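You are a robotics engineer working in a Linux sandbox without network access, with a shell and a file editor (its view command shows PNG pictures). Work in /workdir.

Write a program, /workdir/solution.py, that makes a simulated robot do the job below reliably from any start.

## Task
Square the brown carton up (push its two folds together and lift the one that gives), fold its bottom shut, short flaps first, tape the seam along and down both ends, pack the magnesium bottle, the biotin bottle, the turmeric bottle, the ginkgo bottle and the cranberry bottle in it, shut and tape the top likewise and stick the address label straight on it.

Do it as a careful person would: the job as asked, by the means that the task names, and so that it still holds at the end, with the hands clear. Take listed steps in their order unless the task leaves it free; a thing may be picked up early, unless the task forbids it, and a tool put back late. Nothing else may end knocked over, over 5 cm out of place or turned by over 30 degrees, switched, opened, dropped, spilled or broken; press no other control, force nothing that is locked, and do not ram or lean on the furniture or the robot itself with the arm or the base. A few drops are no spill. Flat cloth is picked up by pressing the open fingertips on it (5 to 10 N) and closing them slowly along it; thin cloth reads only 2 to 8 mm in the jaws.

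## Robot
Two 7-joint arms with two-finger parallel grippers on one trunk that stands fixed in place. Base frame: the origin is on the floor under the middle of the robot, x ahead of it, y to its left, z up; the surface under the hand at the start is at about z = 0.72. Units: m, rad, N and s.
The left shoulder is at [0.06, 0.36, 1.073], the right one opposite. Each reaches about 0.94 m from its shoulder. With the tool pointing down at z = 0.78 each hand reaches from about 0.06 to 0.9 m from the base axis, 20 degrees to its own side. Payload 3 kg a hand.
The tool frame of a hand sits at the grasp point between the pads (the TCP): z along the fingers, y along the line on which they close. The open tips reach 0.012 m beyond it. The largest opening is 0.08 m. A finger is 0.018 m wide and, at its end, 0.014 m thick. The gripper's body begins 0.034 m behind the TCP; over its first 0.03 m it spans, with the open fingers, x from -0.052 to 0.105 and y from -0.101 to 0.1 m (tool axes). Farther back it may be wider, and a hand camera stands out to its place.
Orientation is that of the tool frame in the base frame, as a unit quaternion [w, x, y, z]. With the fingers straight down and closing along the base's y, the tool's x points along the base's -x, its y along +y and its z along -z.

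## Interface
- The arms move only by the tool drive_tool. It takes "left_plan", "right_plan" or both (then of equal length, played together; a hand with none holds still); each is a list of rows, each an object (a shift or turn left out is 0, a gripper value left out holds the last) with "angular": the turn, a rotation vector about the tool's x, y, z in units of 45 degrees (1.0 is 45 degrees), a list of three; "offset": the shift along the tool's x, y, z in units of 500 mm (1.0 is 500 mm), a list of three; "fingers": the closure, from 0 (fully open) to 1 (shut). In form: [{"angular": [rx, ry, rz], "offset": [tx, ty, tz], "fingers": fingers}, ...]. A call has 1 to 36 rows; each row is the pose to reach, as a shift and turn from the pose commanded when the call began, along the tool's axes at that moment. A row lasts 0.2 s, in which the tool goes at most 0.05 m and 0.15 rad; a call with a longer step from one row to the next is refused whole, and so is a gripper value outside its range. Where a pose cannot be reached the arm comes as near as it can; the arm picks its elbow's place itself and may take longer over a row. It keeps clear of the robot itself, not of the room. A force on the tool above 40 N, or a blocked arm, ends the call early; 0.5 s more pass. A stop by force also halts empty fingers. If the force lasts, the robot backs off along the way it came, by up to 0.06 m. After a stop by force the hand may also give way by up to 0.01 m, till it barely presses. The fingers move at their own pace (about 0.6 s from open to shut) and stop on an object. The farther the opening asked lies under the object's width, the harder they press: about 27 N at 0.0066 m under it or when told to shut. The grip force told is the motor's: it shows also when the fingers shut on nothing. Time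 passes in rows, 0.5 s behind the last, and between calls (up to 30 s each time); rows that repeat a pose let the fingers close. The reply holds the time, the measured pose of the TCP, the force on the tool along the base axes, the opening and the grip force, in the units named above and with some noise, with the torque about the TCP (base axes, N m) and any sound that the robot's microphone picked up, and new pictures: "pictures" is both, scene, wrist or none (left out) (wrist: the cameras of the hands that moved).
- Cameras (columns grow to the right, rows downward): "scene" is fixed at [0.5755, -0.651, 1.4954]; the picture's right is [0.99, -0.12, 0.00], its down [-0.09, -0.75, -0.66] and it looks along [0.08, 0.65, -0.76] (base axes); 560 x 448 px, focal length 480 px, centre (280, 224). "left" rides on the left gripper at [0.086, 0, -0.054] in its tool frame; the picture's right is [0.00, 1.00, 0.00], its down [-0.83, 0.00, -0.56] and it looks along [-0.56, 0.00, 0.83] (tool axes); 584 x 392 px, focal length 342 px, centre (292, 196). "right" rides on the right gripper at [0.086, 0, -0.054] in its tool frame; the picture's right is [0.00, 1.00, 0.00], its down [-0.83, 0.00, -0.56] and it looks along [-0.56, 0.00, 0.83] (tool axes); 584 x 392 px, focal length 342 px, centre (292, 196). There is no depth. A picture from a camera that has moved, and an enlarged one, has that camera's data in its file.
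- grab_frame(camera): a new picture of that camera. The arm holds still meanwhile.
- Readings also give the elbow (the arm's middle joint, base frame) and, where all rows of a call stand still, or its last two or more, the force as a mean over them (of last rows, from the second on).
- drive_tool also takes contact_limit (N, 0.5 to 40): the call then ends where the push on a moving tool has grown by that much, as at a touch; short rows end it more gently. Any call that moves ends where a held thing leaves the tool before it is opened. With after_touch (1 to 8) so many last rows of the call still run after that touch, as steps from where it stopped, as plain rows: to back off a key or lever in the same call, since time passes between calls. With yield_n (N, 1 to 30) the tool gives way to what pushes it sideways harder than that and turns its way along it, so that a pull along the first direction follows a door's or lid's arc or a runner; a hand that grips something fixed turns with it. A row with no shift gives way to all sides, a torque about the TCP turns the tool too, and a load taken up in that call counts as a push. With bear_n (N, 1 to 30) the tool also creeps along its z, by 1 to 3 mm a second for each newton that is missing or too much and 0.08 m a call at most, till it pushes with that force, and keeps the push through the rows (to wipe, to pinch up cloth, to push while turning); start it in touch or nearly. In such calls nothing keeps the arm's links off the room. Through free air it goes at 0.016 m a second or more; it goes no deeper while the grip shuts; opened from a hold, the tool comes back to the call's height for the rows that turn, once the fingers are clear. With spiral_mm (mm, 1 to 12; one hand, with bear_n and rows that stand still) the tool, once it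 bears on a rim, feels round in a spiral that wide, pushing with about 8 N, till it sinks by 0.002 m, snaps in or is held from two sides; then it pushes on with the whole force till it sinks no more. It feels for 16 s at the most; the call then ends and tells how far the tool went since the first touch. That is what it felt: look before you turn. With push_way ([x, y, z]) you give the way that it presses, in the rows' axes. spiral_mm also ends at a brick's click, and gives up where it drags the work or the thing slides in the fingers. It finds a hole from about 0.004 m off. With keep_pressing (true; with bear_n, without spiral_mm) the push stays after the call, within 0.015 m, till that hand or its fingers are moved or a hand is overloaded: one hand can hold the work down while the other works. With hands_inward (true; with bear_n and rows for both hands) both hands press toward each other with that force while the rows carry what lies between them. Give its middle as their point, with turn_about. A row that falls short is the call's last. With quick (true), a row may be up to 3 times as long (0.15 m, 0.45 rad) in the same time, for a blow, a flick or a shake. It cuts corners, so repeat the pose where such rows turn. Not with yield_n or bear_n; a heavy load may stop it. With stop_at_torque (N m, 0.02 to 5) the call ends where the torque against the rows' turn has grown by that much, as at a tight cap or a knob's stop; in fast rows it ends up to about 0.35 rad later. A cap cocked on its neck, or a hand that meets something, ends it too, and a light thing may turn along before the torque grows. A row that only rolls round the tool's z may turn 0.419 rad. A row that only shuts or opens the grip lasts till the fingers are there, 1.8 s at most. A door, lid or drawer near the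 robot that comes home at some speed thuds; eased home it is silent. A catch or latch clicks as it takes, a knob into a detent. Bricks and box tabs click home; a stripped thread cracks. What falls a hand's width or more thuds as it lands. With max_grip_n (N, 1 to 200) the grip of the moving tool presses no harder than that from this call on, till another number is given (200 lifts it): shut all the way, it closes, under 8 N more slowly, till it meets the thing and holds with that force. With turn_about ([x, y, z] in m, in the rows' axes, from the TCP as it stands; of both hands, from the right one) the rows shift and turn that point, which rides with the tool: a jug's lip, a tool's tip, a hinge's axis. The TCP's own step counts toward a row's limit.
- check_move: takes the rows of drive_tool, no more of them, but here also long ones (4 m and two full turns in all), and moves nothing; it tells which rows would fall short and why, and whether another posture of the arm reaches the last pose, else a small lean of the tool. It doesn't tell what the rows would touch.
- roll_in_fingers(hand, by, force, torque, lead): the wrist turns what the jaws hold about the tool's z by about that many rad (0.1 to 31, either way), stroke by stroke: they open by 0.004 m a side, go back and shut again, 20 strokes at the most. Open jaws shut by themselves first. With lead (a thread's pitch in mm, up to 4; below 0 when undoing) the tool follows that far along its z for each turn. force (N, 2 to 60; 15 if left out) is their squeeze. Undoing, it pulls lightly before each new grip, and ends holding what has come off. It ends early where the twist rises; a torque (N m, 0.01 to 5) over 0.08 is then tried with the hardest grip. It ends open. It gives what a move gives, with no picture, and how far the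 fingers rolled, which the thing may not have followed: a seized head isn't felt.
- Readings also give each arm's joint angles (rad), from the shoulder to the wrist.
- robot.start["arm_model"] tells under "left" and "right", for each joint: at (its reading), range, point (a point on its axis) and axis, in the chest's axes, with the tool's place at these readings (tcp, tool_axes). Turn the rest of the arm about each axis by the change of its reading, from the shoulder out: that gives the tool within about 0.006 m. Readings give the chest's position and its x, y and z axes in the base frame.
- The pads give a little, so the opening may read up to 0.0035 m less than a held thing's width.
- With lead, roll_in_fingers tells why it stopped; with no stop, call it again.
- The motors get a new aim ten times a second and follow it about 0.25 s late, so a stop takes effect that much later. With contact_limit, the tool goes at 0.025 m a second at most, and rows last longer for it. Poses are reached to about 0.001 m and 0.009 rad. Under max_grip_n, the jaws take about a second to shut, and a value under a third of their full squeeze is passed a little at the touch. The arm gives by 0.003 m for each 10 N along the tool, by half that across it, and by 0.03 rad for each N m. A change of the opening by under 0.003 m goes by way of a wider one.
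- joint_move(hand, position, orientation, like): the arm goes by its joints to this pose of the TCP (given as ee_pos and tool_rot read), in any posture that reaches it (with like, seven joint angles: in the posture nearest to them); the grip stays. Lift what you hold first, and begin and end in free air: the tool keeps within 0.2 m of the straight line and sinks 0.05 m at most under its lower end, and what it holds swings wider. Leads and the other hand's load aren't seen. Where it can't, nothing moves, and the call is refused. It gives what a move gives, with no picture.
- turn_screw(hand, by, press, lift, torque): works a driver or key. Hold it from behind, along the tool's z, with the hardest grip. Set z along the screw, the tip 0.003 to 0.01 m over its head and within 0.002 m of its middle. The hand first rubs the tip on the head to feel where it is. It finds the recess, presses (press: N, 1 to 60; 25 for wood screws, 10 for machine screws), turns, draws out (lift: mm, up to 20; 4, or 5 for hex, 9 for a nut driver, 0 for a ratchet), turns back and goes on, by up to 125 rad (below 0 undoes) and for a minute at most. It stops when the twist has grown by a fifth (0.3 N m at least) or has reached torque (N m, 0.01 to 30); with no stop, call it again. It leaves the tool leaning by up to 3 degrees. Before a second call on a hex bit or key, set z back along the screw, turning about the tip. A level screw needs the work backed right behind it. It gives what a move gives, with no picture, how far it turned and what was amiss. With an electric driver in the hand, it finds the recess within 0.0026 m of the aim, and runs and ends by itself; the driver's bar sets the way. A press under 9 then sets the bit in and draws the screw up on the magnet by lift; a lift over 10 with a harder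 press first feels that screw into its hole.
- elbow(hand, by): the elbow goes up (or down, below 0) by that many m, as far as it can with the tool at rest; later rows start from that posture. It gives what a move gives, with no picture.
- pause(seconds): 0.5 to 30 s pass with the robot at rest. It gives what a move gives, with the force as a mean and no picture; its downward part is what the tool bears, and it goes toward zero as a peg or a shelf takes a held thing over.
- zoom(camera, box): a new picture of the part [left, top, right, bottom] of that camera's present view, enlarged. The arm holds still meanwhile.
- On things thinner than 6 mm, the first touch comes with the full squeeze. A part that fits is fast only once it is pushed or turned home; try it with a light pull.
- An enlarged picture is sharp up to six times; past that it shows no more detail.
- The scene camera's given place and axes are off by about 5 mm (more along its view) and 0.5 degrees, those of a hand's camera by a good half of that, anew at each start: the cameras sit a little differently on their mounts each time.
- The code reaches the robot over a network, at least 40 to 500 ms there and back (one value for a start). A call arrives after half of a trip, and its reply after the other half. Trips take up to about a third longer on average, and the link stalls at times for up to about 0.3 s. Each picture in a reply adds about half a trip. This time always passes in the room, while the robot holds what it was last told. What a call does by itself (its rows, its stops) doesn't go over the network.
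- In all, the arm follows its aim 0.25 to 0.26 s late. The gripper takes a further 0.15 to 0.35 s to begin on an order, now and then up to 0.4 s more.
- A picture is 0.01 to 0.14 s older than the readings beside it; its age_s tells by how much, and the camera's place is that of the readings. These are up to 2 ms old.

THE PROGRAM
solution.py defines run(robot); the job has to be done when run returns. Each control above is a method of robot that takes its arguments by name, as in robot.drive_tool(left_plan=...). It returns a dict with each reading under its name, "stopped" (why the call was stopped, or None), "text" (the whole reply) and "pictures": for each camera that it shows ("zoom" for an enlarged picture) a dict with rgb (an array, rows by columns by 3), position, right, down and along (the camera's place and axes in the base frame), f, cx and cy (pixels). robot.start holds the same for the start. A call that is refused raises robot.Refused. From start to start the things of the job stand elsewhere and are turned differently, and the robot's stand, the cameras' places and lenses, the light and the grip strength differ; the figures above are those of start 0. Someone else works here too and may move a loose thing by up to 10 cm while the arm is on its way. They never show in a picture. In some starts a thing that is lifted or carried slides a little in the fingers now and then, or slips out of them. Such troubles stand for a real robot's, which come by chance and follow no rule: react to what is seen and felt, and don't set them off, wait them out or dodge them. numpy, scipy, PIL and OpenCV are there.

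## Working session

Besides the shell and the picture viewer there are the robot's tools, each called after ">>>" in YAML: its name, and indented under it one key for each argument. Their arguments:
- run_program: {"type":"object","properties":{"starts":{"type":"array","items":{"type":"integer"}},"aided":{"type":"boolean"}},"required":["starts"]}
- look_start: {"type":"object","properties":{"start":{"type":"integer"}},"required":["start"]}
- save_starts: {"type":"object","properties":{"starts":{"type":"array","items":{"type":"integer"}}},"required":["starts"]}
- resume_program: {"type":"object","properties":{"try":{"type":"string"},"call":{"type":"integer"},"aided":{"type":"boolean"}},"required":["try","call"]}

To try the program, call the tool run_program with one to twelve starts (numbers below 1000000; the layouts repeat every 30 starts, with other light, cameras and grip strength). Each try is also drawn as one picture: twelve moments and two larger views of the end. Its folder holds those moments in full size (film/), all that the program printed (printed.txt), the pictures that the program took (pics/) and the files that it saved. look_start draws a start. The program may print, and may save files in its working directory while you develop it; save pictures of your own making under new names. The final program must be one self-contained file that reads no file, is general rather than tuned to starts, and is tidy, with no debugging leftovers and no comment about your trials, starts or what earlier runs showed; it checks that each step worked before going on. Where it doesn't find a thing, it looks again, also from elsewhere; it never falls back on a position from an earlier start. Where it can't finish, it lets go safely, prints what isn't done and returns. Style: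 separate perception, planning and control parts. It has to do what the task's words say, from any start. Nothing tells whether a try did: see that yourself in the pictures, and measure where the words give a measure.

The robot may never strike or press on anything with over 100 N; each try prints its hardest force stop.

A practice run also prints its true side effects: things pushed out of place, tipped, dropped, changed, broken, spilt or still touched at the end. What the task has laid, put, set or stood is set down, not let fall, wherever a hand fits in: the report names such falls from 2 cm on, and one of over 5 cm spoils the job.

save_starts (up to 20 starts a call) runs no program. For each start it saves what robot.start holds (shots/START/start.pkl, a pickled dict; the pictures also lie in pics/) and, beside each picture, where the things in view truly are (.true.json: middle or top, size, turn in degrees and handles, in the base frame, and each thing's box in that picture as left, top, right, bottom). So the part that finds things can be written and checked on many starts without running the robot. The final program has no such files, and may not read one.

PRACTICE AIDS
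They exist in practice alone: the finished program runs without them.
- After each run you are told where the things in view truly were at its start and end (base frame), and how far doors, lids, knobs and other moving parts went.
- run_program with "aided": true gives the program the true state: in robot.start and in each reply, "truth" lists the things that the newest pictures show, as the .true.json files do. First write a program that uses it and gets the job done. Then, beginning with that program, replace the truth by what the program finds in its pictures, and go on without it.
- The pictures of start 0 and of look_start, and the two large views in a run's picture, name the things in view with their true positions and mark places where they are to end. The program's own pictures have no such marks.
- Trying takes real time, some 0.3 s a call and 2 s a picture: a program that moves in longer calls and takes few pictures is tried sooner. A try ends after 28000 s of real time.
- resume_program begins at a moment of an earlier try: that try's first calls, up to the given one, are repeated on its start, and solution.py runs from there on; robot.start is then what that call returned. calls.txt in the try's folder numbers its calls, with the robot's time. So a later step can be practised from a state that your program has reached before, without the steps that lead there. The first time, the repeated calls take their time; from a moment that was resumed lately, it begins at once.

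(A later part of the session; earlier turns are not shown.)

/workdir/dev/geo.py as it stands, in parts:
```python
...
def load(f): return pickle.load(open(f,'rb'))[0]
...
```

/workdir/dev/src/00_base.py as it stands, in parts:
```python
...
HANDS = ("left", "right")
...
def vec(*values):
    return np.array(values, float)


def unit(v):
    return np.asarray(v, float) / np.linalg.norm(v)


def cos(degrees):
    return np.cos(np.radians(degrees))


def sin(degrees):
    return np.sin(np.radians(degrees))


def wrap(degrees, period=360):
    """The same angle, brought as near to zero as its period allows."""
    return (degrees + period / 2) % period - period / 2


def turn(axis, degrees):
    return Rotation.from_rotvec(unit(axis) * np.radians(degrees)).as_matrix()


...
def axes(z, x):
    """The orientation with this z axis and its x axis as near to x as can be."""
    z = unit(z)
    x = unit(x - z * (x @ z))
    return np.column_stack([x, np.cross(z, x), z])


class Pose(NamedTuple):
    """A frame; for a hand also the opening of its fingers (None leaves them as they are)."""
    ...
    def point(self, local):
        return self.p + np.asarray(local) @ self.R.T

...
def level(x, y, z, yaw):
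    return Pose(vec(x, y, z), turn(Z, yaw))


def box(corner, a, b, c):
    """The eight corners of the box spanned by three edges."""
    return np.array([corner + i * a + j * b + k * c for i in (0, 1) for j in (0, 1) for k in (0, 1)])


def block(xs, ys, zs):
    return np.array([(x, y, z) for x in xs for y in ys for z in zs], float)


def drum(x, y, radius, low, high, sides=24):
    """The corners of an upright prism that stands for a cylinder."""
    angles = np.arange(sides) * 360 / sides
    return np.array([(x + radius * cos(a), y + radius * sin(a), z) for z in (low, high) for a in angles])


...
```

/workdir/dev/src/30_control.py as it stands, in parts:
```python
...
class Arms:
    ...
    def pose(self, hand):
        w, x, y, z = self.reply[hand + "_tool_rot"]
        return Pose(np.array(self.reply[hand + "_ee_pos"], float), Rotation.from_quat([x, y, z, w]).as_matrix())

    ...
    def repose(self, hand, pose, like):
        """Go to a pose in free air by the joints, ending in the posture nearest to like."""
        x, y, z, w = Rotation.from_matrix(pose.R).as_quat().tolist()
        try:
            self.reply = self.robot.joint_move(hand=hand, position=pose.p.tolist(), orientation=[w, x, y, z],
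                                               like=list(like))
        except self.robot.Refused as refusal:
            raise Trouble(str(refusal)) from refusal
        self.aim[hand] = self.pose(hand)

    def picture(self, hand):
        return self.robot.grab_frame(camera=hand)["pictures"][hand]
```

View /workdir/viz/a.png

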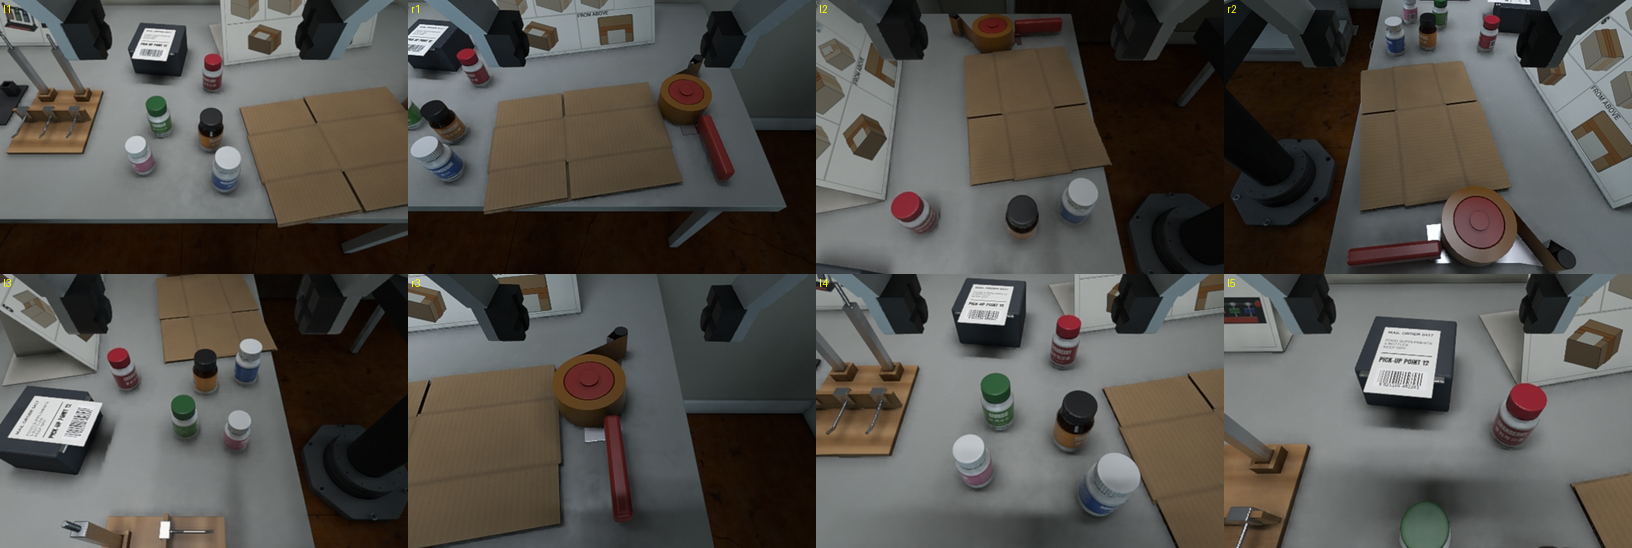

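```bash
cd /workdir/dev/src
cat > 10_things.py <<'EOF'
# =========================================================================== the things of the job
# A shape is a list of convex solids, each given by its corners; a state is a dict of named numbers.

TABLE = 0.72
LENGTH, WIDTH, WALL, FLAP, CARD = 0.21, 0.15, 0.111, 0.0755, 0.0034
SIDE_WALL, END_WALL = (WIDTH + CARD) / 2, (LENGTH + CARD) / 2
SHORT_DROP, SLOT = 0.004, 0.003
FLAPS = ("right", "far", "left", "near")
LYING, UPSIDE_DOWN, ON_END, UPRIGHT = "lying", "upside down", "on end", "upright"


def new_carton(stance, x, y, yaw, corner=90.0, **flaps):
    """The state of the carton. Its flaps are those of the end being worked on: 0 is open, 90 shut."""
    return {"stance": stance, "x": x, "y": y, "yaw": yaw, "corner": corner, **dict.fromkeys(FLAPS, 0.0), **flaps}


def place_of(thing, z=TABLE):
    return level(thing["x"], thing["y"], z, thing.get("yaw", 0.0))


def carton_frame(carton):
    """The middle of the walls: x along the long ones, z toward the flaps being worked on."""
    corner = carton["corner"]
    if carton["stance"] == LYING:
        local = Pose(vec(0, -WIDTH / 2 * cos(corner), CARD + WIDTH / 2 * sin(corner)), axes(-X, -Y))
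    elif carton["stance"] == ON_END:
        local = Pose((LENGTH / 2 + CARD) * Z, axes(-X, Z) @ turn(Z, 90 - corner))
    else:
        local = Pose((WALL / 2 + (FLAP if carton["stance"] == UPSIDE_DOWN else CARD / 2)) * Z, np.eye(3))
    return place_of(carton) @ local


def rim_frame(carton):
    """The middle of the hinges of the long flaps."""
    return carton_frame(carton) @ Pose(WALL / 2 * Z, np.eye(3))


def carton_shape(carton):
    across = WIDTH * vec(cos(carton["corner"]), sin(carton["corner"]), 0)
    start = -(LENGTH * X + across) / 2
    other_end = 0.0 if carton["stance"] in (LYING, UPSIDE_DOWN) else 90.0
    panels = []
    for name, edge in zip(FLAPS, (LENGTH * X, across, -LENGTH * X, -across)):
        along = unit(edge)
        out = vec(along[1], -along[0], 0)
        panels.append(box(start - WALL / 2 * Z, edge, CARD * out, WALL * Z))
        for up, angle in ((Z, carton[name]), (-Z, other_end)):
            hinge = start + SLOT * along + CARD / 2 * out + (WALL / 2 - SHORT_DROP * (name in ("far", "near"))) * up
            face = CARD * (out * cos(angle) + up * sin(angle))
            panels.append(box(hinge - face / 2, edge - 2 * SLOT * along, face, FLAP * (up * cos(angle) - out * sin(angle))))
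        start = start + edge
    return list(carton_frame(carton).point(panels))


class Bottle(NamedTuple):
    name: str
    width: float
    height: float
    cap_width: float
    cap_colour: str
    band_colour: str

    def shape(self, state):
        x, y, top = state["x"], state["y"], TABLE + self.height
        return [drum(x, y, self.cap_width / 2, top - 0.015, top), drum(x, y, self.width / 2, TABLE + 0.003, top - 0.026)]


BOTTLES = (Bottle("magnesium", 0.048, 0.088, 0.040, "white", "blue"),
           Bottle("biotin", 0.042, 0.076, 0.034, "white", "pink"),
           Bottle("turmeric", 0.048, 0.086, 0.040, "black", "orange"),
           Bottle("ginkgo", 0.045, 0.082, 0.0375, "green", "green"),
           Bottle("cranberry", 0.045, 0.084, 0.0375, "red", "red"))

# The tape gun lies on its side, x from the handle toward the roller.
GUN_HANDLE = block((-0.158, -0.027), (-0.029, -0.007), (0.013, 0.045))
GUN_ROLL, GUN_ROLL_RADIUS, GUN_HUB_RADIUS, GUN_HUB_TOP = vec(0.038, 0.010), 0.055, 0.037, 0.056


def gun_shape(gun):
    """The red parts of the tape gun."""
    hub = drum(*GUN_ROLL, GUN_HUB_RADIUS, GUN_HUB_TOP - 0.002, GUN_HUB_TOP)
    return [place_of(gun).point(part) for part in (GUN_HANDLE, hub)]


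# The label's x runs along it, away from the end that stands out over the feeder's peel bar.
LABEL_LENGTH, LABEL_WIDTH, LABEL_ON_FEEDER = 0.114, 0.076, TABLE + 0.075


def label_shape(label):
    sheet = block((-LABEL_LENGTH / 2, LABEL_LENGTH / 2), (-LABEL_WIDTH / 2, LABEL_WIDTH / 2), (0,))
    return [place_of(label, label["z"]).point(sheet)]


def hand_shape(pose):
    """The fingers and the body of a gripper."""
    parts = [block((-0.032, 0.032), (-0.102, 0.102), (-0.11, -0.036))]
    for side in (1, -1):
        pad = side * (pose.gap / 2 + vec(-0.002, 0.018))
        root = side * (pose.gap / 2 + vec(0.0, 0.05))
        parts.append(np.vstack([block((-0.011, 0.011), pad, (0.014,)), block((-0.016, 0.016), root, (-0.036,))]))
    return [pose.point(part) for part in parts]

EOF
cat > 15_perception.py <<'EOF'
# ====================================================================================== perception

CELL = 0.004
MAP_X, MAP_Y = np.arange(0.40, 1.08, CELL), np.arange(-0.70, 0.44, CELL)


def ramp(value, zero, one):
    return np.clip((value - zero) / (one - zero), 0, 1)


# How well a pixel fits a colour, from log(red/green), log(green/blue) and log brightness against the table.
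COLOURS = {
    "card": lambda a, b, v: ramp(a + b, .12, .26) * ramp(a + b, 1.35, 1.05) * ramp(b - .5 * a, -.02, .06) * ramp(a, 0, .06),
    "orange": lambda a, b, v: ramp(a, .15, .3) * ramp(b - 1.45 * a, -.1, .1) * ramp(b, .35, .6),
    "red": lambda a, b, v: ramp(a - 1.3 * np.abs(b), .1, .35),
    "green": lambda a, b, v: ramp(-a, .1, .25) * ramp(b, -.05, .1),
    "blue": lambda a, b, v: ramp(-a - b, .3, .55) * ramp(-b, .05, .2),
    "pink": lambda a, b, v: ramp(a, .06, .18) * ramp(-b, .06, .18),
    "grey": lambda a, b, v: ramp(np.hypot(a, b), .3, .15),
    "white": lambda a, b, v: ramp(np.hypot(a, b), .3, .18) * ramp(v, -.1, .3),
    "black": lambda a, b, v: ramp(np.hypot(a, b), .7, .45) * ramp(v, -.3, -.7),
}


class Camera:
    """What has been learnt about a hand camera: the table's grey in it, and how it sits on its mount."""
    MOUNT = {"tx": .003, "ty": .003, "tz": .003, "rx": .3, "ry": .3, "rz": .3}

    def __init__(self, hand):
        self.hand = hand
        self.grey = None
        self.mount = {hand + name: 0.0 for name in self.MOUNT}

    def offset(self, trial):
        values = [trial.get(name, value) for name, value in self.mount.items()]
        return Pose(vec(*values[:3]), Rotation.from_rotvec(values[3:], degrees=True).as_matrix())


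class View:
    """A picture with its camera's place; what the grippers hide is left out."""

    def __init__(self, picture, camera, hands):
        self.camera = camera
        self.told = Pose(np.array(picture["position"]), np.column_stack([picture[k] for k in ("right", "down", "along")]))
        self.focal, self.centre = picture["f"], vec(picture["cx"], picture["cy"]) - 0.5
        self.rgb = picture["rgb"].astype(np.float32)
        self.size = self.rgb.shape[:2]
        self.log = np.log(cv2.GaussianBlur(self.rgb, (0, 0), 0.8) + 4)
        self.maps = {}
        parts = [part for hand, pose in hands.items() for part in hand_shape(pose)[hand == camera.hand:]]
        self.clear = 1.0 - self.silhouette(parts)
        if camera.grey is None:
            camera.grey = self._table_grey()

    def _table_grey(self):
        pixels = self.log[self.clear > 0][::7]
        pixels = pixels[pixels[:, 1] > np.percentile(pixels[:, 1], 35)]
        tint = np.zeros(2)
        for reach in (0.25, 0.12, 0.06):
            chroma = -np.diff(pixels, axis=1)
            near = np.linalg.norm(chroma - tint, axis=1) < reach
            tint = np.median(chroma[near], axis=0)
        return np.median(pixels[near, 1]) + vec(tint[0], 0, -tint[1])

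    def colour(self, name):
        if name not in self.maps:
            r, g, b = np.moveaxis(self.log - self.camera.grey, 2, 0)
            self.maps[name] = COLOURS[name](r - g, g - b, (r + g + b) / 3).astype(np.float32)
        return self.maps[name]

    def project(self, points, trial=None):
        local = (self.told @ self.camera.offset(trial or {})).local(points)
        return self.centre + self.focal * local[..., :2] / np.maximum(local[..., 2:], 0.005)

    def silhouette(self, shape, shrink=1):
        mask = np.zeros((self.size[0] // shrink, self.size[1] // shrink), np.uint8)
        pixels = ((self.project(np.vstack(shape)) + 0.5) / shrink - 0.5) * 16
        for corners in np.split(pixels.astype(np.int32), np.cumsum([len(solid) for solid in shape])[:-1]):
            cv2.fillConvexPoly(mask, cv2.convexHull(corners), 1, cv2.LINE_8, 4)
        return mask.astype(np.float32)

    @staticmethod
    def read(image, pixels):
        """The image's values at a table of pixels; zero beyond its border."""
        pixels = np.asarray(pixels, np.float32)
        return cv2.remap(image, pixels[..., 0], pixels[..., 1], cv2.INTER_LINEAR)

    def outline(self, shape, spacing=4):
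        """Points on the shape's silhouette, as weights of its corners, and the outward normals there."""
        corners = self.project(np.vstack(shape))
        weights, normals, first = [], [], 0
        for solid in shape:
            hull = first + cv2.convexHull(corners[first:first + len(solid)].astype(np.float32), returnPoints=False)[:, 0]
            first += len(solid)
            for i, j in zip(hull, np.roll(hull, -1)):
                edge = corners[j] - corners[i]
                count = min(int(np.linalg.norm(edge) / spacing + 0.7), 200)
                for t in (np.arange(count) + 0.5) / max(count, 1):
                    weights.append(np.zeros(len(corners)))
                    weights[-1][[i, j]] = 1 - t, t
                    normals.append(unit((edge[1], -edge[0])))
        weights, normals = np.reshape(weights, (-1, len(corners))), np.reshape(normals, (-1, 2))
        if not len(weights):
            return weights, normals
        probes = (weights @ corners)[:, None] + normals[:, None] * vec(-5, 1.5, 5)[:, None]
        keep = (self.read(self.clear, probes).min(1) > 0.99) & (self.read(self.silhouette(shape), probes)[:, 1:].max(1) < 0.6)
        return weights[keep], normals[keep]

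    def edges(self, pixels, normals, colour, reach):
        """How far along each normal the thing's edge lies, and whether one was found."""
        def profile(image, offsets):
            return self.read(image, pixels[:, None] + normals[:, None] * offsets[..., None])

        offsets = np.arange(-reach - 3, reach + 4.0)
        values = profile(self.colour(colour), offsets)[..., None] if colour else 2.5 * profile(self.log, offsets)
        inside = (values[:, :-6] + values[:, 1:-5] + values[:, 2:-4]) / 3
        outside = (values[:, 4:-2] + values[:, 5:-1] + values[:, 6:]) / 3
        contrast = (inside - outside)[..., 0] if colour else np.linalg.norm(inside - outside, axis=2)
        best = np.argmax(contrast * (1 - 0.5 * (offsets[3:-3] / reach) ** 2), axis=1)
        rough = offsets[3:-3][best]
        rgb = profile(self.rgb, rough[:, None] + np.arange(-2.75, 3, 0.5))
        inner, outer = rgb[:, :2].mean(1, keepdims=True), rgb[:, -2:].mean(1, keepdims=True)
        share = ((rgb - outer) * (inner - outer)).sum(2) / (((inner - outer) ** 2).sum(2) + 1e-6)
        return rough - 3 + 0.5 * np.clip(share, 0, 1).sum(1), contrast[np.arange(len(best)), best] > 0.35


def fit(shape_of, guess, spread, views, colour, reaches=(10, 6, 4, 3, 3)):
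    """Adjust the numbers named in spread, which tells how unsure each is, till the outline lies on the edges seen.

    Gives the state and the share of its outline that the pictures bear out.
    """
    names, sigma = list(spread), vec(*spread.values())
    state, support = dict(guess), 0.0
    for reach in reaches:
        shape = shape_of(state)
        trials = [state] + [{**state, name: state[name] + 0.01 * spread[name]} for name in names]
        corners = [np.vstack(shape_of(trial)) for trial in trials]
        normal, pull = np.eye(len(names)), vec(*(guess[name] - state[name] for name in names)) / sigma
        seen = agreed = 0
        for view in views:
            weights, normals = view.outline(shape)
            if not len(weights):
                continue
            pixels = np.array([view.project(weights @ points, trial) for points, trial in zip(corners, trials)])
            misfit, found = view.edges(pixels[0], normals, colour, reach)
            slope = ((pixels[1:] - pixels[0]) * normals).sum(2) / 0.01
            trust = 0.25 * found / (1 + (misfit / (0.35 * reach)) ** 2) ** 2
            normal += (slope * trust) @ slope.T
            pull += (slope * trust) @ misfit
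            seen += len(weights)
            agreed += np.sum(found & (np.abs(misfit) < 2))
        for name, change in zip(names, np.linalg.solve(normal, pull) * sigma):
            state[name] += change
        support = agreed / max(seen, 20)
    return state, support


def climb(shape_of, guess, steps, views, colour):
    """Adjust the numbers named in steps, coarsely, till the silhouette covers most of the colour and little else."""
    gains = [cv2.resize((view.colour(colour) - 0.5) * view.clear, None, fx=0.25, fy=0.25, interpolation=cv2.INTER_AREA)
             for view in views]

    def score(state):
        shape = shape_of(state)
        return (sum(np.sum(view.silhouette(shape, 4) * gain) for view, gain in zip(views, gains))
                - 3 * sum(abs(state[name] - guess[name]) / step for name, step in steps.items()))

    state, best = guess, score(guess)
    for scale in (1, 0.5, 0.25):
        for _ in range(12):
            trials = [{**state, name: state[name] + k * scale * step} for name, step in steps.items() for k in (-2, -1, 1, 2)]
            scores = [score(trial) for trial in trials]
            if max(scores) <= best:
                break
            state, best = trials[int(np.argmax(scores))], max(scores)
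    return state


def ground_map(views, colour, z):
    """How well the pictures show this colour at each place of the level plane at height z; 0.25 where unseen."""
    places = np.dstack([*np.meshgrid(MAP_X, MAP_Y, indexing="ij"), np.full((len(MAP_X), len(MAP_Y)), z)])
    total, count = 0.0025, 0.01
    for view in views:
        pixels = view.project(places)
        total = total + view.read(view.colour(colour) * view.clear, pixels)
        count = count + view.read(view.clear, pixels)
    return total / count


def patch(xs, ys, step=0.008):
    """Points that fill a rectangle."""
    return np.array([(x, y) for x in np.linspace(*xs, int(np.ptp(xs) / step) + 1)
                     for y in np.linspace(*ys, int(np.ptp(ys) / step) + 1)])


def ring(radius, centre=(0, 0), count=12):
    return drum(*centre, radius, 0, 0, count)[:count, :2]


def scan(layers, yaws=(0,)):
    """For each place and turn, how well a pattern fits; a layer is a ground map, points of the pattern and a weight."""
    margin = int(0.32 / CELL)
    scores = np.zeros((len(yaws), len(MAP_X), len(MAP_Y)), np.float32)
    for ground, points, weight in layers:
        padded = np.pad(ground.astype(np.float32), margin) * weight / len(points)
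        for score, yaw in zip(scores, yaws):
            for i, j in np.rint(points @ turn(Z, yaw)[:2, :2].T / CELL).astype(int) + margin:
                score += padded[i:i + len(MAP_X), j:j + len(MAP_Y)]
    return scores


def best_place(scores, yaws=(0,)):
    k, i, j = np.unravel_index(np.argmax(scores), scores.shape)
    return {"x": MAP_X[i], "y": MAP_Y[j], "yaw": float(yaws[k])}, scores[k, i, j]


PLACE = {"x": 0.02, "y": 0.02, "yaw": 5.0}


def find_flat_carton(views):
    card, yaws = ground_map(views, "card", TABLE + 0.008), np.arange(-60, 61, 4)
    around = np.vstack([patch((x, x), (-0.25, 0.1), 0.02) for x in (-0.145, 0.145)]
                       + [patch((-0.12, 0.12), (y, y), 0.02) for y in (-0.27, 0.12)])
    place, _ = best_place(scan([(card, patch((-0.12, 0.12), (-0.245, 0.095), 0.024), 1), (card, around, -0.7)], yaws), yaws)
    carton, support = fit(carton_shape, new_carton(LYING, **place, corner=2.0), PLACE, views, "card")
    return carton if support > 0.5 else None


def calibrate(cameras, carton, views):
    """Learn how the cameras sit on their mounts from the flat carton, seen with the hands turned different ways."""
    state, spread = dict(carton), dict(PLACE)
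    for hand, camera in cameras.items():
        state.update(camera.mount)
        spread.update({hand + name: sigma for name, sigma in Camera.MOUNT.items()})
    state, _ = fit(carton_shape, state, spread, views, "card", (8, 6, 4, 3, 3, 3))
    for camera in cameras.values():
        camera.mount = {name: state.pop(name) for name in camera.mount}
    return state


def find_gun(views):
    hub, handle = (ground_map(views, "red", TABLE + z) for z in (GUN_HUB_TOP, 0.04))
    yaws = np.arange(-180, 180, 5)
    layers = [(hub, np.vstack([ring(0.012, GUN_ROLL, 4), ring(0.03, GUN_ROLL)]), 0.5), (hub, ring(0.046, GUN_ROLL), -0.3),
              (handle, patch((-0.15, -0.035), (-0.018, -0.018)), 0.5)]
    place, score = best_place(scan(layers, yaws), yaws)
    gun, support = fit(gun_shape, place, PLACE, views, "red")
    return gun if score > 0.55 and support > 0.5 else None


def find_label(views, z, yaws):
    white, grey = ground_map(views, "white", z), ground_map(views, "grey", z)
    half_x, half_y = LABEL_LENGTH / 2, LABEL_WIDTH / 2

    def border(grow):
        xs, ys = (-half_x - grow, half_x + grow), (-half_y - grow, half_y + grow)
        return np.vstack([patch(xs, (y, y)) for y in ys] + [patch((x, x), ys) for x in xs])

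    layers = [(white, border(-0.004), 0.7), (grey, border(-0.02), 0.3), (white, border(0.005), -0.8)]
    place, score = best_place(scan(layers, yaws), yaws)
    label, support = fit(label_shape, {**place, "z": z}, PLACE, views, "white", (6, 4, 3, 3))
    return label if score > 0.5 and support > 0.5 else None


def find_bottle(views, bottle):
    cap = ground_map(views, bottle.cap_colour, TABLE + bottle.height)
    radius = bottle.cap_width / 2
    band = np.max([scan([(ground_map([view], bottle.band_colour, TABLE + 0.012) - 0.25, ring(0.011), 1)]) for view in views], 0)
    scores = scan([(cap, np.vstack([ring(0.3 * radius, count=4), ring(0.75 * radius)]), 1), (cap, ring(1.35 * radius), -0.6)])
    place, score = best_place(scores * ramp(band, 0.0, 0.2))
    state, support = fit(bottle.shape, place, {"x": 0.005, "y": 0.005}, views, None, (6, 4, 3))
    return state, score, support

EOF
cat > /workdir/dev/pt.py <<'EOF'
import pickle,glob,time,sys
for f in sorted(glob.glob('/workdir/dev/src/[012]*.py')): exec(open(f).read())
from PIL import Image
np.set_printoptions(precision=3,suppress=True,linewidth=170)
def loadviews(n):
    d=pickle.load(open('/workdir/runs/055_start%d/views.pkl'%n,'rb')); cams={h:Camera(h) for h in HANDS}; V={}; T={}
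    for k,(pic,truth,poses,gaps) in d.items():
        V[k]=View(pic,cams['left' if k[0]=='l' else 'right'],{h:Pose(*poses[h],gaps[h]) for h in HANDS})
        for t in truth: T[t['name']]=t
    return cams,V,T
def overlay(view,shapes,zoom=1):
    im=np.clip(view.rgb*(1.0*150/np.exp(view.camera.grey[1]))*(0.6+0.4*view.clear[...,None]),0,255).astype(np.uint8)
    im=cv2.resize(im,None,fx=zoom,fy=zoom,interpolation=cv2.INTER_CUBIC)
    for s in shapes:
        w,nm=view.outline(s)
        if len(w):
            for u,v in (view.project(w@np.vstack(s))+0.5)*zoom-0.5: im[int(round(v)),int(round(u))]=(0,255,255)
    return im
def sheet(ims,cols,name='/workdir/viz/a.png'):
    h=max(i.shape[0] for i in ims); w=max(i.shape[1] for i in ims); M=np.zeros((h*((len(ims)+cols-1)//cols),w*cols,3),np.uint8)
    for k,i in enumerate(ims): M[k//cols*h:k//cols*h+i.shape[0],k%cols*w:k%cols*w+i.shape[1]]=i
    Image.fromarray(M).save(name)
EOF
cat > /workdir/dev/t1.py <<'EOF'
exec(open('/workdir/dev/pt.py').read())
def err(s,t,dyaw=0): return '(%4.1f %4.1f %4.1f)'%((s['x']-t['centre'][0])*1000,(s['y']-t['centre'][1])*1000,wrap(s['yaw']-t['yaw']-dyaw)) if s and t else str(s and 'found')
for n in range(30,42):
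    t0=time.time(); cams,V,T=loadviews(n)
    c0=find_flat_carton([V['l1'],V['r1']]); c=calibrate(cams,c0,[V[k] for k in ('l1','r1','l2','r2')])
    _,sup=fit(carton_shape,c,PLACE,[V[k] for k in ('l1','r1','l2','r2')],'card',(3,))
    g=find_gun([V['r1'],V['r2']]); g3=find_gun([V['r3']]); l=find_label([V['l1'],V['l3']],LABEL_ON_FEEDER,np.arange(-60,61,4)); l5=find_label([V['l5']],LABEL_ON_FEEDER,np.arange(-60,61,4))
    print(n,err(c0,T['brown carton'],90),err(c,T['brown carton'],90),'%.2f'%sup,'gun',err(g,T.get('red tape gun')),err(g3,T.get('red tape gun')),'lab',err(l,T['address label'],90),err(l5,T['address label'],90),'%.1fs'%(time.time()-t0))
    out=[]
    for b in BOTTLES:
        s,sc,su=find_bottle([V['l1'],V['l3']],b); t=T[b.name+' bottle']['centre']; out.append('(%4.1f %4.1f|%.2f %.2f)'%((s['x']-t[0])*1000,(s['y']-t[1])*1000,sc,su))
    print('    ',*out, np.round(vec(*cams['left'].mount.values())*vec(1e3,1e3,1e3,1,1,1),1))
EOF
cd /workdir; python3 dev/t1.py
```

```text
30 (-1.0  1.0 -0.1) (-0.4  1.6  0.0) 0.97 gun (-5.0  1.1 -0.7) (-4.8  0.0 -0.5) lab (-0.4 -0.5 -0.6) ( 0.0 -1.6 -0.4) 0.8s
     ( 0.4  1.9|0.94 0.83) ( 0.1  0.8|0.80 0.73) (-236.7 -304.9|0.66 0.64) (-1.3 -0.4|0.85 0.74) (-0.5 -0.2|0.80 0.86) [ 0.8 -1.1  3.9 -0.   0.   0.2]
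31 (-2.0 -8.1  0.3) ( 0.5 -0.1 -0.1) 0.96 gun (-3.6  1.1  0.5) (-3.6  0.5 -0.6) lab (-0.2 -1.0 -0.4) (-0.0  0.5 -0.7) 0.8s
     ( 0.9  0.4|0.90 0.70) ( 1.3 -0.3|0.78 0.86) (-0.3 -0.5|0.83 0.69) (-2.2 -1.1|0.86 0.62) (-0.5 -0.9|0.75 0.67) [-2.8 -1.7 11.5  0.  -0.2  0.1]
32 (-1.9 -1.6 -0.1) (-0.9  1.1 -0.3) 0.97 gun (-4.2 -1.0 -0.4) (-4.7  0.8 -1.1) lab (-1.1 -2.1 -0.4) ( 0.2 -1.2 -0.2) 0.8s
     ( 3.4 -1.6|0.70 0.51) ( 0.6  0.1|0.62 0.76) (-209.6 -299.6|0.59 0.71) (-0.5 -0.8|0.83 0.66) (-1.2 -1.2|0.84 0.73) [-0.8 -0.2  5.5 -0.   0.1  0.2]
33 ( 1.3 -0.6  0.8) ( 0.1  0.9  0.2) 0.99 gun (-4.7 -1.0 -0.3) (-5.1  0.8 -1.4) lab (-1.2 -2.0 -0.1) (-0.2 -1.4 -0.2) 0.8s
     ( 1.1 -0.2|0.86 0.69) (-1.0 -2.2|0.72 0.77) (-242.3 -300.7|0.66 0.55) (-1.0 -1.0|0.86 0.76) (-2.8 -0.7|0.85 0.89) [-0.3  2.5  6.9 -0.1  0.1  0. ]
34 (-0.5 -1.6  0.5) (-0.8  1.1  0.4) 0.99 gun (-3.0 -1.3  0.1) (-5.3 -1.2 -0.4) lab (-1.8 -0.9 -0.1) (-1.4 -1.8 -0.1) 0.8s
     (-2.5 -0.9|0.88 0.71) (-0.8 -1.3|0.90 0.75) (-225.8 -298.3|0.54 0.49) (-1.8  0.2|0.88 0.68) (-2.1  0.0|0.83 0.84) [ 1.8  0.7  4.2 -0.   0.2  0.2]
35 (-4.0  1.1  0.2) (-1.1  0.4 -0.1) 0.96 gun (-4.6 -0.3  0.1) (-4.2  0.6 -0.8) lab (-1.8 -0.8 -0.1) (-0.9 -0.7  0.1) 0.8s
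     (-0.6 -0.4|0.94 0.68) (-1.7 -0.8|0.86 0.73) (-206.4 -295.4|0.52 0.59) (-2.8 -1.9|0.77 0.62) (-2.0 -0.4|0.81 0.81) [-0.3  1.7  2.3 -0.1  0.1 -0.1]
36 ( 5.2 -1.8 -0.0) ( 0.5 -0.3  0.5) 0.98 gun (-2.7 -0.9  0.1) (-3.4 -0.1 -0.1) lab (-2.5 -1.1 -0.4) (-2.0 -1.5 -0.3) 0.8s
     ( 0.5 -2.3|0.80 0.77) (231.4 -65.6|0.58 0.46) (-240.7 -296.5|0.72 0.37) (-3.3 -3.9|0.66 0.66) (-1.6 -1.1|0.78 0.91) [ 0.9 -2.5 -2.2  0.2  0.   0.2]
37 (-1.0  1.6  0.1) (-0.9  0.2  0.3) 0.98 gun (-5.3 -0.8 -1.3) (-4.9  1.0 -0.9) lab (-1.1 -1.0 -0.6) (-1.3 -0.8 -0.6) 0.7s
     (-0.0 -1.2|0.94 0.66) (-0.4 -1.5|0.92 0.66) (-212.8 -308.5|0.53 0.38) (-2.1 -2.0|0.85 0.66) (-1.3 -0.4|0.81 0.82) [ 1.5 -2.3 -4.1 -0.2 -0.   0.1]
38 ( 0.8  0.9  1.1) (-1.0  0.2  0.5) 0.98 gun (-3.9 -1.7 -0.3) (-5.5  0.3 -1.1) lab (-3.0 -0.3  0.1) (-2.1 -0.7  0.2) 0.7s
     (-0.8 -0.9|0.91 0.80) (161.3 -128.9|0.25 0.41) (-148.7 246.1|0.43 0.34) (-1.1 -2.0|0.81 0.76) (-1.3 -1.3|0.82 0.84) [-3.  -0.7 -0.4 -0.1 -0.2  0.2]
39 ( 0.3 -4.8  0.0) (-1.5 -0.3 -0.0) 0.98 gun (-4.2 -0.3 -0.7) (-5.2  0.2 -0.3) lab (-2.2 -0.5  0.1) (-1.6 -1.5  0.2) 0.8s
     (-1.7 -0.8|0.95 0.75) (-1.2 -0.7|0.83 0.68) (-215.3 -294.6|0.61 0.49) (-1.7 -1.3|0.81 0.78) (-1.9 -0.3|0.83 0.80) [ 2.5 -2.3  0.3 -0.   0.4  0.1]
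40 ( 1.2  0.1  0.4) ( 0.2  0.2 -0.4) 0.96 gun (-4.5  1.5 -1.3) (-3.1  1.1 -0.6) lab (-0.9 -1.4 -0.8) (-0.3 -1.6 -0.7) 0.8s
     ( 0.2 -1.2|0.95 0.81) ( 0.0 -0.2|0.23 0.75) (-210.4 -240.2|0.53 0.34) (-3.1 -4.2|0.66 0.69) (-1.1 -0.8|0.84 0.85) [ 1.5 -0.1  5.1 -0.1 -0.1  0.4]
41 ( 3.5  0.8  0.3) (-0.1  1.4  0.2) 0.96 gun (-3.2  1.9 -1.8) (-3.0  0.4 -0.9) lab ( 0.5 -0.9 -0.4) ( 0.9  0.0 -0.0) 0.8s
     ( 0.3  2.4|0.97 0.71) ( 1.2 -0.4|0.83 0.82) (-0.8 -0.6|0.81 0.81) (-0.1 -0.3|0.83 0.62) (-1.2 -0.3|0.81 0.82) [-0.4 -2.1  3.8  0.1  0.   0.3]
```

```bash
cd /workdir; cat > dev/t2.py <<'EOF'
exec(open('/workdir/dev/pt.py').read())
import copy
res=[];gres=[];bres={b.name:[] for b in BOTTLES}
for n in range(30,42):
    cams,V,T=loadviews(n); vs=[V[k] for k in ('l1','r1','l2','r2','r3','l3','l4')]
    c=find_flat_carton([V['l1'],V['r1']])
    def shp(s):
        global FLAP,SLOT,CARD
        FLAP,SLOT=s['FLAP'],s['SLOT']; return [p+Z*s['dz'] for p in carton_shape(s)]
    st={**c,'FLAP':0.0755,'SLOT':0.003,'dz':0}; sp={**PLACE,'FLAP':0.003,'SLOT':0.003,'dz':0.003}
    for h,cam in cams.items(): st.update(cam.mount); sp.update({h+k:v for k,v in Camera.MOUNT.items()})
    s,sup=fit(shp,st,sp,vs,'card',(8,6,4,3,3,3)); FLAP,SLOT=0.0755,0.003
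    t=T['brown carton']
    res.append([s['FLAP']*1e3,s['SLOT']*1e3,s['dz']*1e3,(s['x']-t['centre'][0])*1e3,(s['y']-t['centre'][1])*1e3,s['lefttz']*1e3,s['righttz']*1e3,sup])
    for cam in cams.values(): cam.mount={k:s[k] for k in cam.mount}
    g=T.get('red tape gun')
    if g:
        def gs(s):
            P=place_of(s); return [P.point(block((s['u0'],s['u1']),(s['v0'],s['v1']),(s['z0'],s['z1']))),P.point(drum(s['hu'],s['hv'],s['r'],s['hz']-0.002,s['hz']))]
        g0=dict(x=g['centre'][0],y=g['centre'][1],yaw=g['yaw']); d=dict(u0=-.16,u1=-.03,v0=-.029,v1=-.007,z0=.013,z1=.045,hu=.034,hv=.01,r=.037,hz=.056)
        s,sup=fit(gs,{**g0,**d},dict.fromkeys(d,0.005),[V[k] for k in ('r1','r2','r3','l2')],'red'); gres.append([s[k]*1e3 for k in d]+[sup])
    for b in BOTTLES:
        t=T[b.name+' bottle']['centre']; d=dict(x=t[0],y=t[1],rc=b.cap_width/2,top=b.height,ch=0.015,r=b.width/2,lo=0.003,hi=b.height-0.026)
        s,sup=fit(lambda s:[drum(s['x'],s['y'],s['rc'],TABLE+s['top']-s['ch'],TABLE+s['top']),drum(s['x'],s['y'],s['r'],TABLE+s['lo'],TABLE+s['hi'])],d,dict.fromkeys(d,0.004),[V[k] for k in ('l1','l2','l3','l4','r1')],None,(4,3,3))
        bres[b.name].append([(s['x']-t[0])*1e3,(s['y']-t[1])*1e3]+[s[k]*1e3 for k in list(d)[2:]])
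    if n in (36,38): globals()['K%d'%n]=(V,c,T)
print(np.mean(res,0),np.std(res,0)); print(np.mean(gres,0),np.std(gres,0))
for k,v in bres.items(): print(k,np.median(v,0).round(1),np.std(v,0).round(1))
ims=[]
for V,c,T in (K36,K38):
    v=V['l4']; ims.append(overlay(v,[])[::-1,::-1][90:,:]); ims.append((np.dstack([v.colour('pink')+v.colour('orange'),v.colour('white')*0.6+v.colour('orange')*0.5,v.colour('black')+v.colour('pink')]).clip(0,1)*255).astype(np.uint8)[::-1,::-1][90:,:])
sheet(ims,2)
EOF
python3 dev/t2.py
```

```text
[75.777  3.527  1.752 -0.448  0.732  1.288 -0.216  0.957] [0.153 0.166 0.965 0.586 0.558 3.568 2.834 0.016]
[-152.705  -23.856  -26.68    -6.783   14.661   43.811   34.987   10.17    37.174   56.076    0.94 ] [0.479 0.527 0.941 0.743 0.994 1.491 0.811 0.636 0.465 1.46  0.047]
magnesium [-0.2 -0.3 20.1 88.8 15.  23.4  1.8 62.1] [0.6 0.8 0.1 1.  0.1 0.2 1.  0.4]
biotin [-0.4 -0.9 16.8 77.1 15.  20.7  3.2 49.1] [0.5 0.6 0.1 1.  0.  0.3 1.4 0.7]
turmeric [-0.9 -0.5 20.3 86.1 14.9 23.3  0.4 59.9] [0.6 0.6 0.1 1.  0.1 0.1 0.9 0.4]
ginkgo [-0.3 -0.9 18.7 82.1 15.  21.9  2.2 55.5] [0.3 0.6 0.2 1.1 0.1 0.1 1.5 0.4]
cranberry [-0.7 -0.6 18.7 83.9 15.  21.7  0.7 57.4] [0.6 0.6 0.1 0.9 0.1 0.1 1.3 0.4]
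```

View /workdir/viz/a.png

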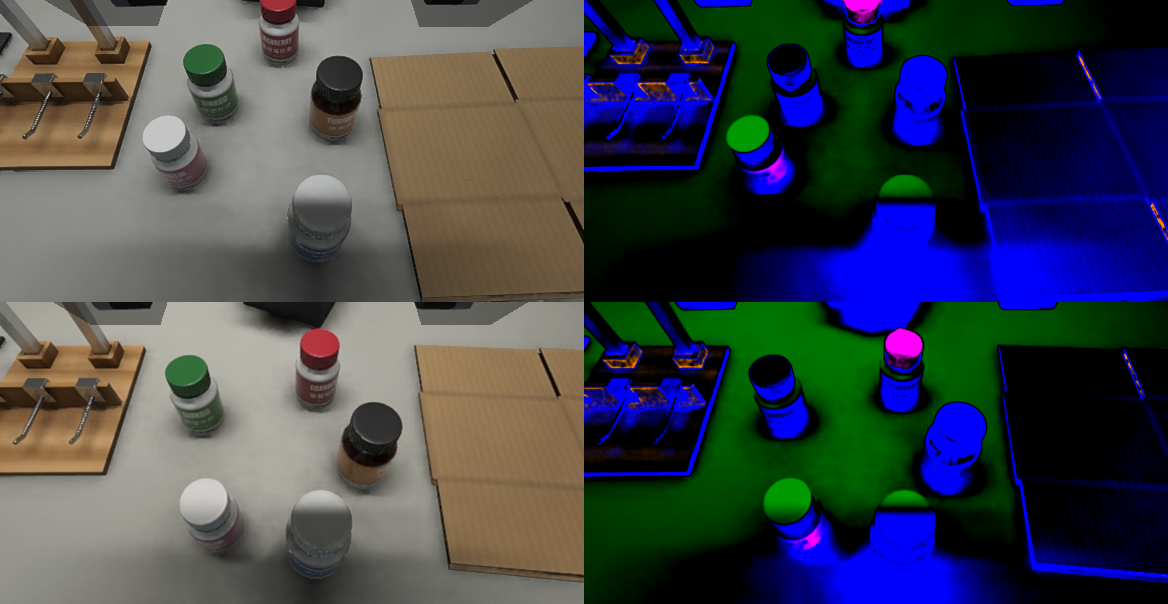

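```bash
cd /workdir; python3 - <<'EOF'
import re
p='dev/src/10_things.py'; s=open(p).read()
s=s.replace("0.21, 0.15, 0.111, 0.0755, 0.0034","0.21, 0.15, 0.111, 0.0757, 0.0034").replace("SHORT_DROP, SLOT = 0.004, 0.003","SHORT_DROP, SLOT = 0.004, 0.0035")
s=s.replace("block((-0.158, -0.027), (-0.029, -0.007), (0.013, 0.045))","block((-0.153, -0.024), (-0.027, -0.007), (0.014, 0.044))").replace("vec(0.038, 0.010)","vec(0.035, 0.010)")
s=s.replace("drum(x, y, self.width / 2, TABLE + 0.003, top - 0.026)","drum(x, y, self.width / 2 - 0.0006, TABLE + 0.002, top - 0.026)")
open(p,'w').write(s)
EOF
cat > dev/t3.py <<'EOF'
exec(open('/workdir/dev/pt.py').read())
S={}
for n in range(30,42):
    cams,V,T=loadviews(n); c=calibrate(cams,find_flat_carton([V['l1'],V['r1']]),[V[k] for k in ('l1','r1','l2','r2')])
    for b in BOTTLES:
        t=T[b.name+' bottle']['centre']
        for k in ('l1','l3','l4','r2','r1'):
            v=V[k]; d=v.told.p[:2]-t[:2]; a0=np.degrees(np.arctan2(d[1],d[0]))
            cap=drum(t[0],t[1],0.01,TABLE+b.height,TABLE+b.height,8); band=np.array([(t[0]+b.width/2*cos(a0+a),t[1]+b.width/2*sin(a0+a),TABLE+z) for a in range(-60,61,15) for z in (0.015,0.02,0.025,0.03,0.035,0.04)])
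            for nm,P in (('cap',cap),('band',band)):
                px=v.project(P)[None]
                if v.read(v.clear,px).min()<1: continue
                l=v.read(v.log,px)[0]-v.camera.grey; f=np.c_[l[:,0]-l[:,1],l[:,1]-l[:,2],l.mean(1)]
                if nm=='band': f=f[np.argsort(np.hypot(f[:,0],f[:,1]))[len(f)//2:]]
                S.setdefault((b.name,nm),[]).append(np.median(f,0))
    for k in ('l1','l3','r1','r2','l2'):
        v=V[k]; px=v.project(place_of(c,0.73).point(np.c_[patch((-.1,.1),(-.2,.05),.03),np.zeros(63)]))[None]; ok=v.read(v.clear,px)[0]>0.99
        l=v.read(v.log,px)[0][ok]-v.camera.grey
        if len(l): S.setdefault(('card',''),[]).append(np.median(np.c_[l[:,0]-l[:,1],l[:,1]-l[:,2],l.mean(1)],0))
        P=np.c_[patch((.56,.9),(-.55,.3),.02)]; px=v.project(np.c_[P,np.full(len(P),TABLE)])[None]; ok=v.read(v.clear,px)[0]>0.99; l=v.read(v.log,px)[0][ok]-v.camera.grey; f=np.c_[l[:,0]-l[:,1],l[:,1]-l[:,2],l.mean(1)]; f=f[np.hypot(f[:,0],f[:,1])<0.15]
        S.setdefault(('table',''),[]).extend([np.percentile(f,10,0),np.percentile(f,90,0)])
for k,v in S.items(): print(k,len(v),*['%s %s'%(n,np.percentile(np.array(v)[:,i],[3,20,50,80,97]).round(2)) for i,n in enumerate('abv')])
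EOF
python3 dev/t3.py
```

```text
('magnesium', 'cap') 48 a [-0.02 -0.   -0.    0.    0.01] b [-0.04 -0.03 -0.03 -0.03 -0.01] v [-0.43  0.25  0.35  0.42  0.56]
('magnesium', 'band') 51 a [-0.34 -0.25 -0.2  -0.12 -0.09] b [-0.44 -0.37 -0.33 -0.21 -0.14] v [-1.2  -1.03 -0.93 -0.77 -0.49]
('biotin', 'cap') 36 a [-0.03 -0.   -0.    0.    0.01] b [-0.07 -0.03 -0.03 -0.03 -0.02] v [0.18 0.3  0.37 0.44 0.48]
('biotin', 'band') 47 a [0.08 0.26 0.32 0.37 0.43] b [-0.23 -0.18 -0.13 -0.11  0.02] v [-0.95 -0.8  -0.62 -0.43 -0.27]
('turmeric', 'cap') 58 a [-0.01 -0.    0.01  0.02  0.02] b [-0.07 -0.06 -0.04 -0.04 -0.03] v [-1.64 -1.3  -1.19 -0.97 -0.86]
('turmeric', 'band') 60 a [0.24 0.27 0.33 0.38 0.43] b [0.25 0.31 0.42 0.5  0.67] v [-0.93 -0.82 -0.75 -0.66 -0.56]
('ginkgo', 'cap') 37 a [-0.75 -0.74 -0.66 -0.56 -0.39] b [0.3  0.42 0.49 0.55 0.56] v [-0.81 -0.76 -0.72 -0.67 -0.57]
('ginkgo', 'band') 47 a [-0.4  -0.29 -0.22 -0.18 -0.03] b [0.13 0.23 0.28 0.39 0.48] v [-1.19 -0.98 -0.86 -0.71 -0.62]
('cranberry', 'cap') 47 a [1.16 1.23 1.3  1.39 1.52] b [-0.37 -0.31 -0.28 -0.24 -0.22] v [-0.69 -0.64 -0.58 -0.54 -0.39]
('cranberry', 'band') 54 a [0.33 0.42 0.5  0.66 0.72] b [-0.09 -0.06 -0.05 -0.03 -0.01] v [-1.02 -0.94 -0.88 -0.78 -0.59]
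('card', '') 60 a [0.2  0.21 0.21 0.22 0.22] b [0.28 0.28 0.29 0.29 0.29] v [-0.52 -0.41 -0.34 -0.19 -0.09]
('table', '') 120 a [-0.02 -0.01  0.    0.02  0.03] b [-0.02 -0.01  0.    0.01  0.02] v [-0.86 -0.47 -0.12  0.17  0.33]
```

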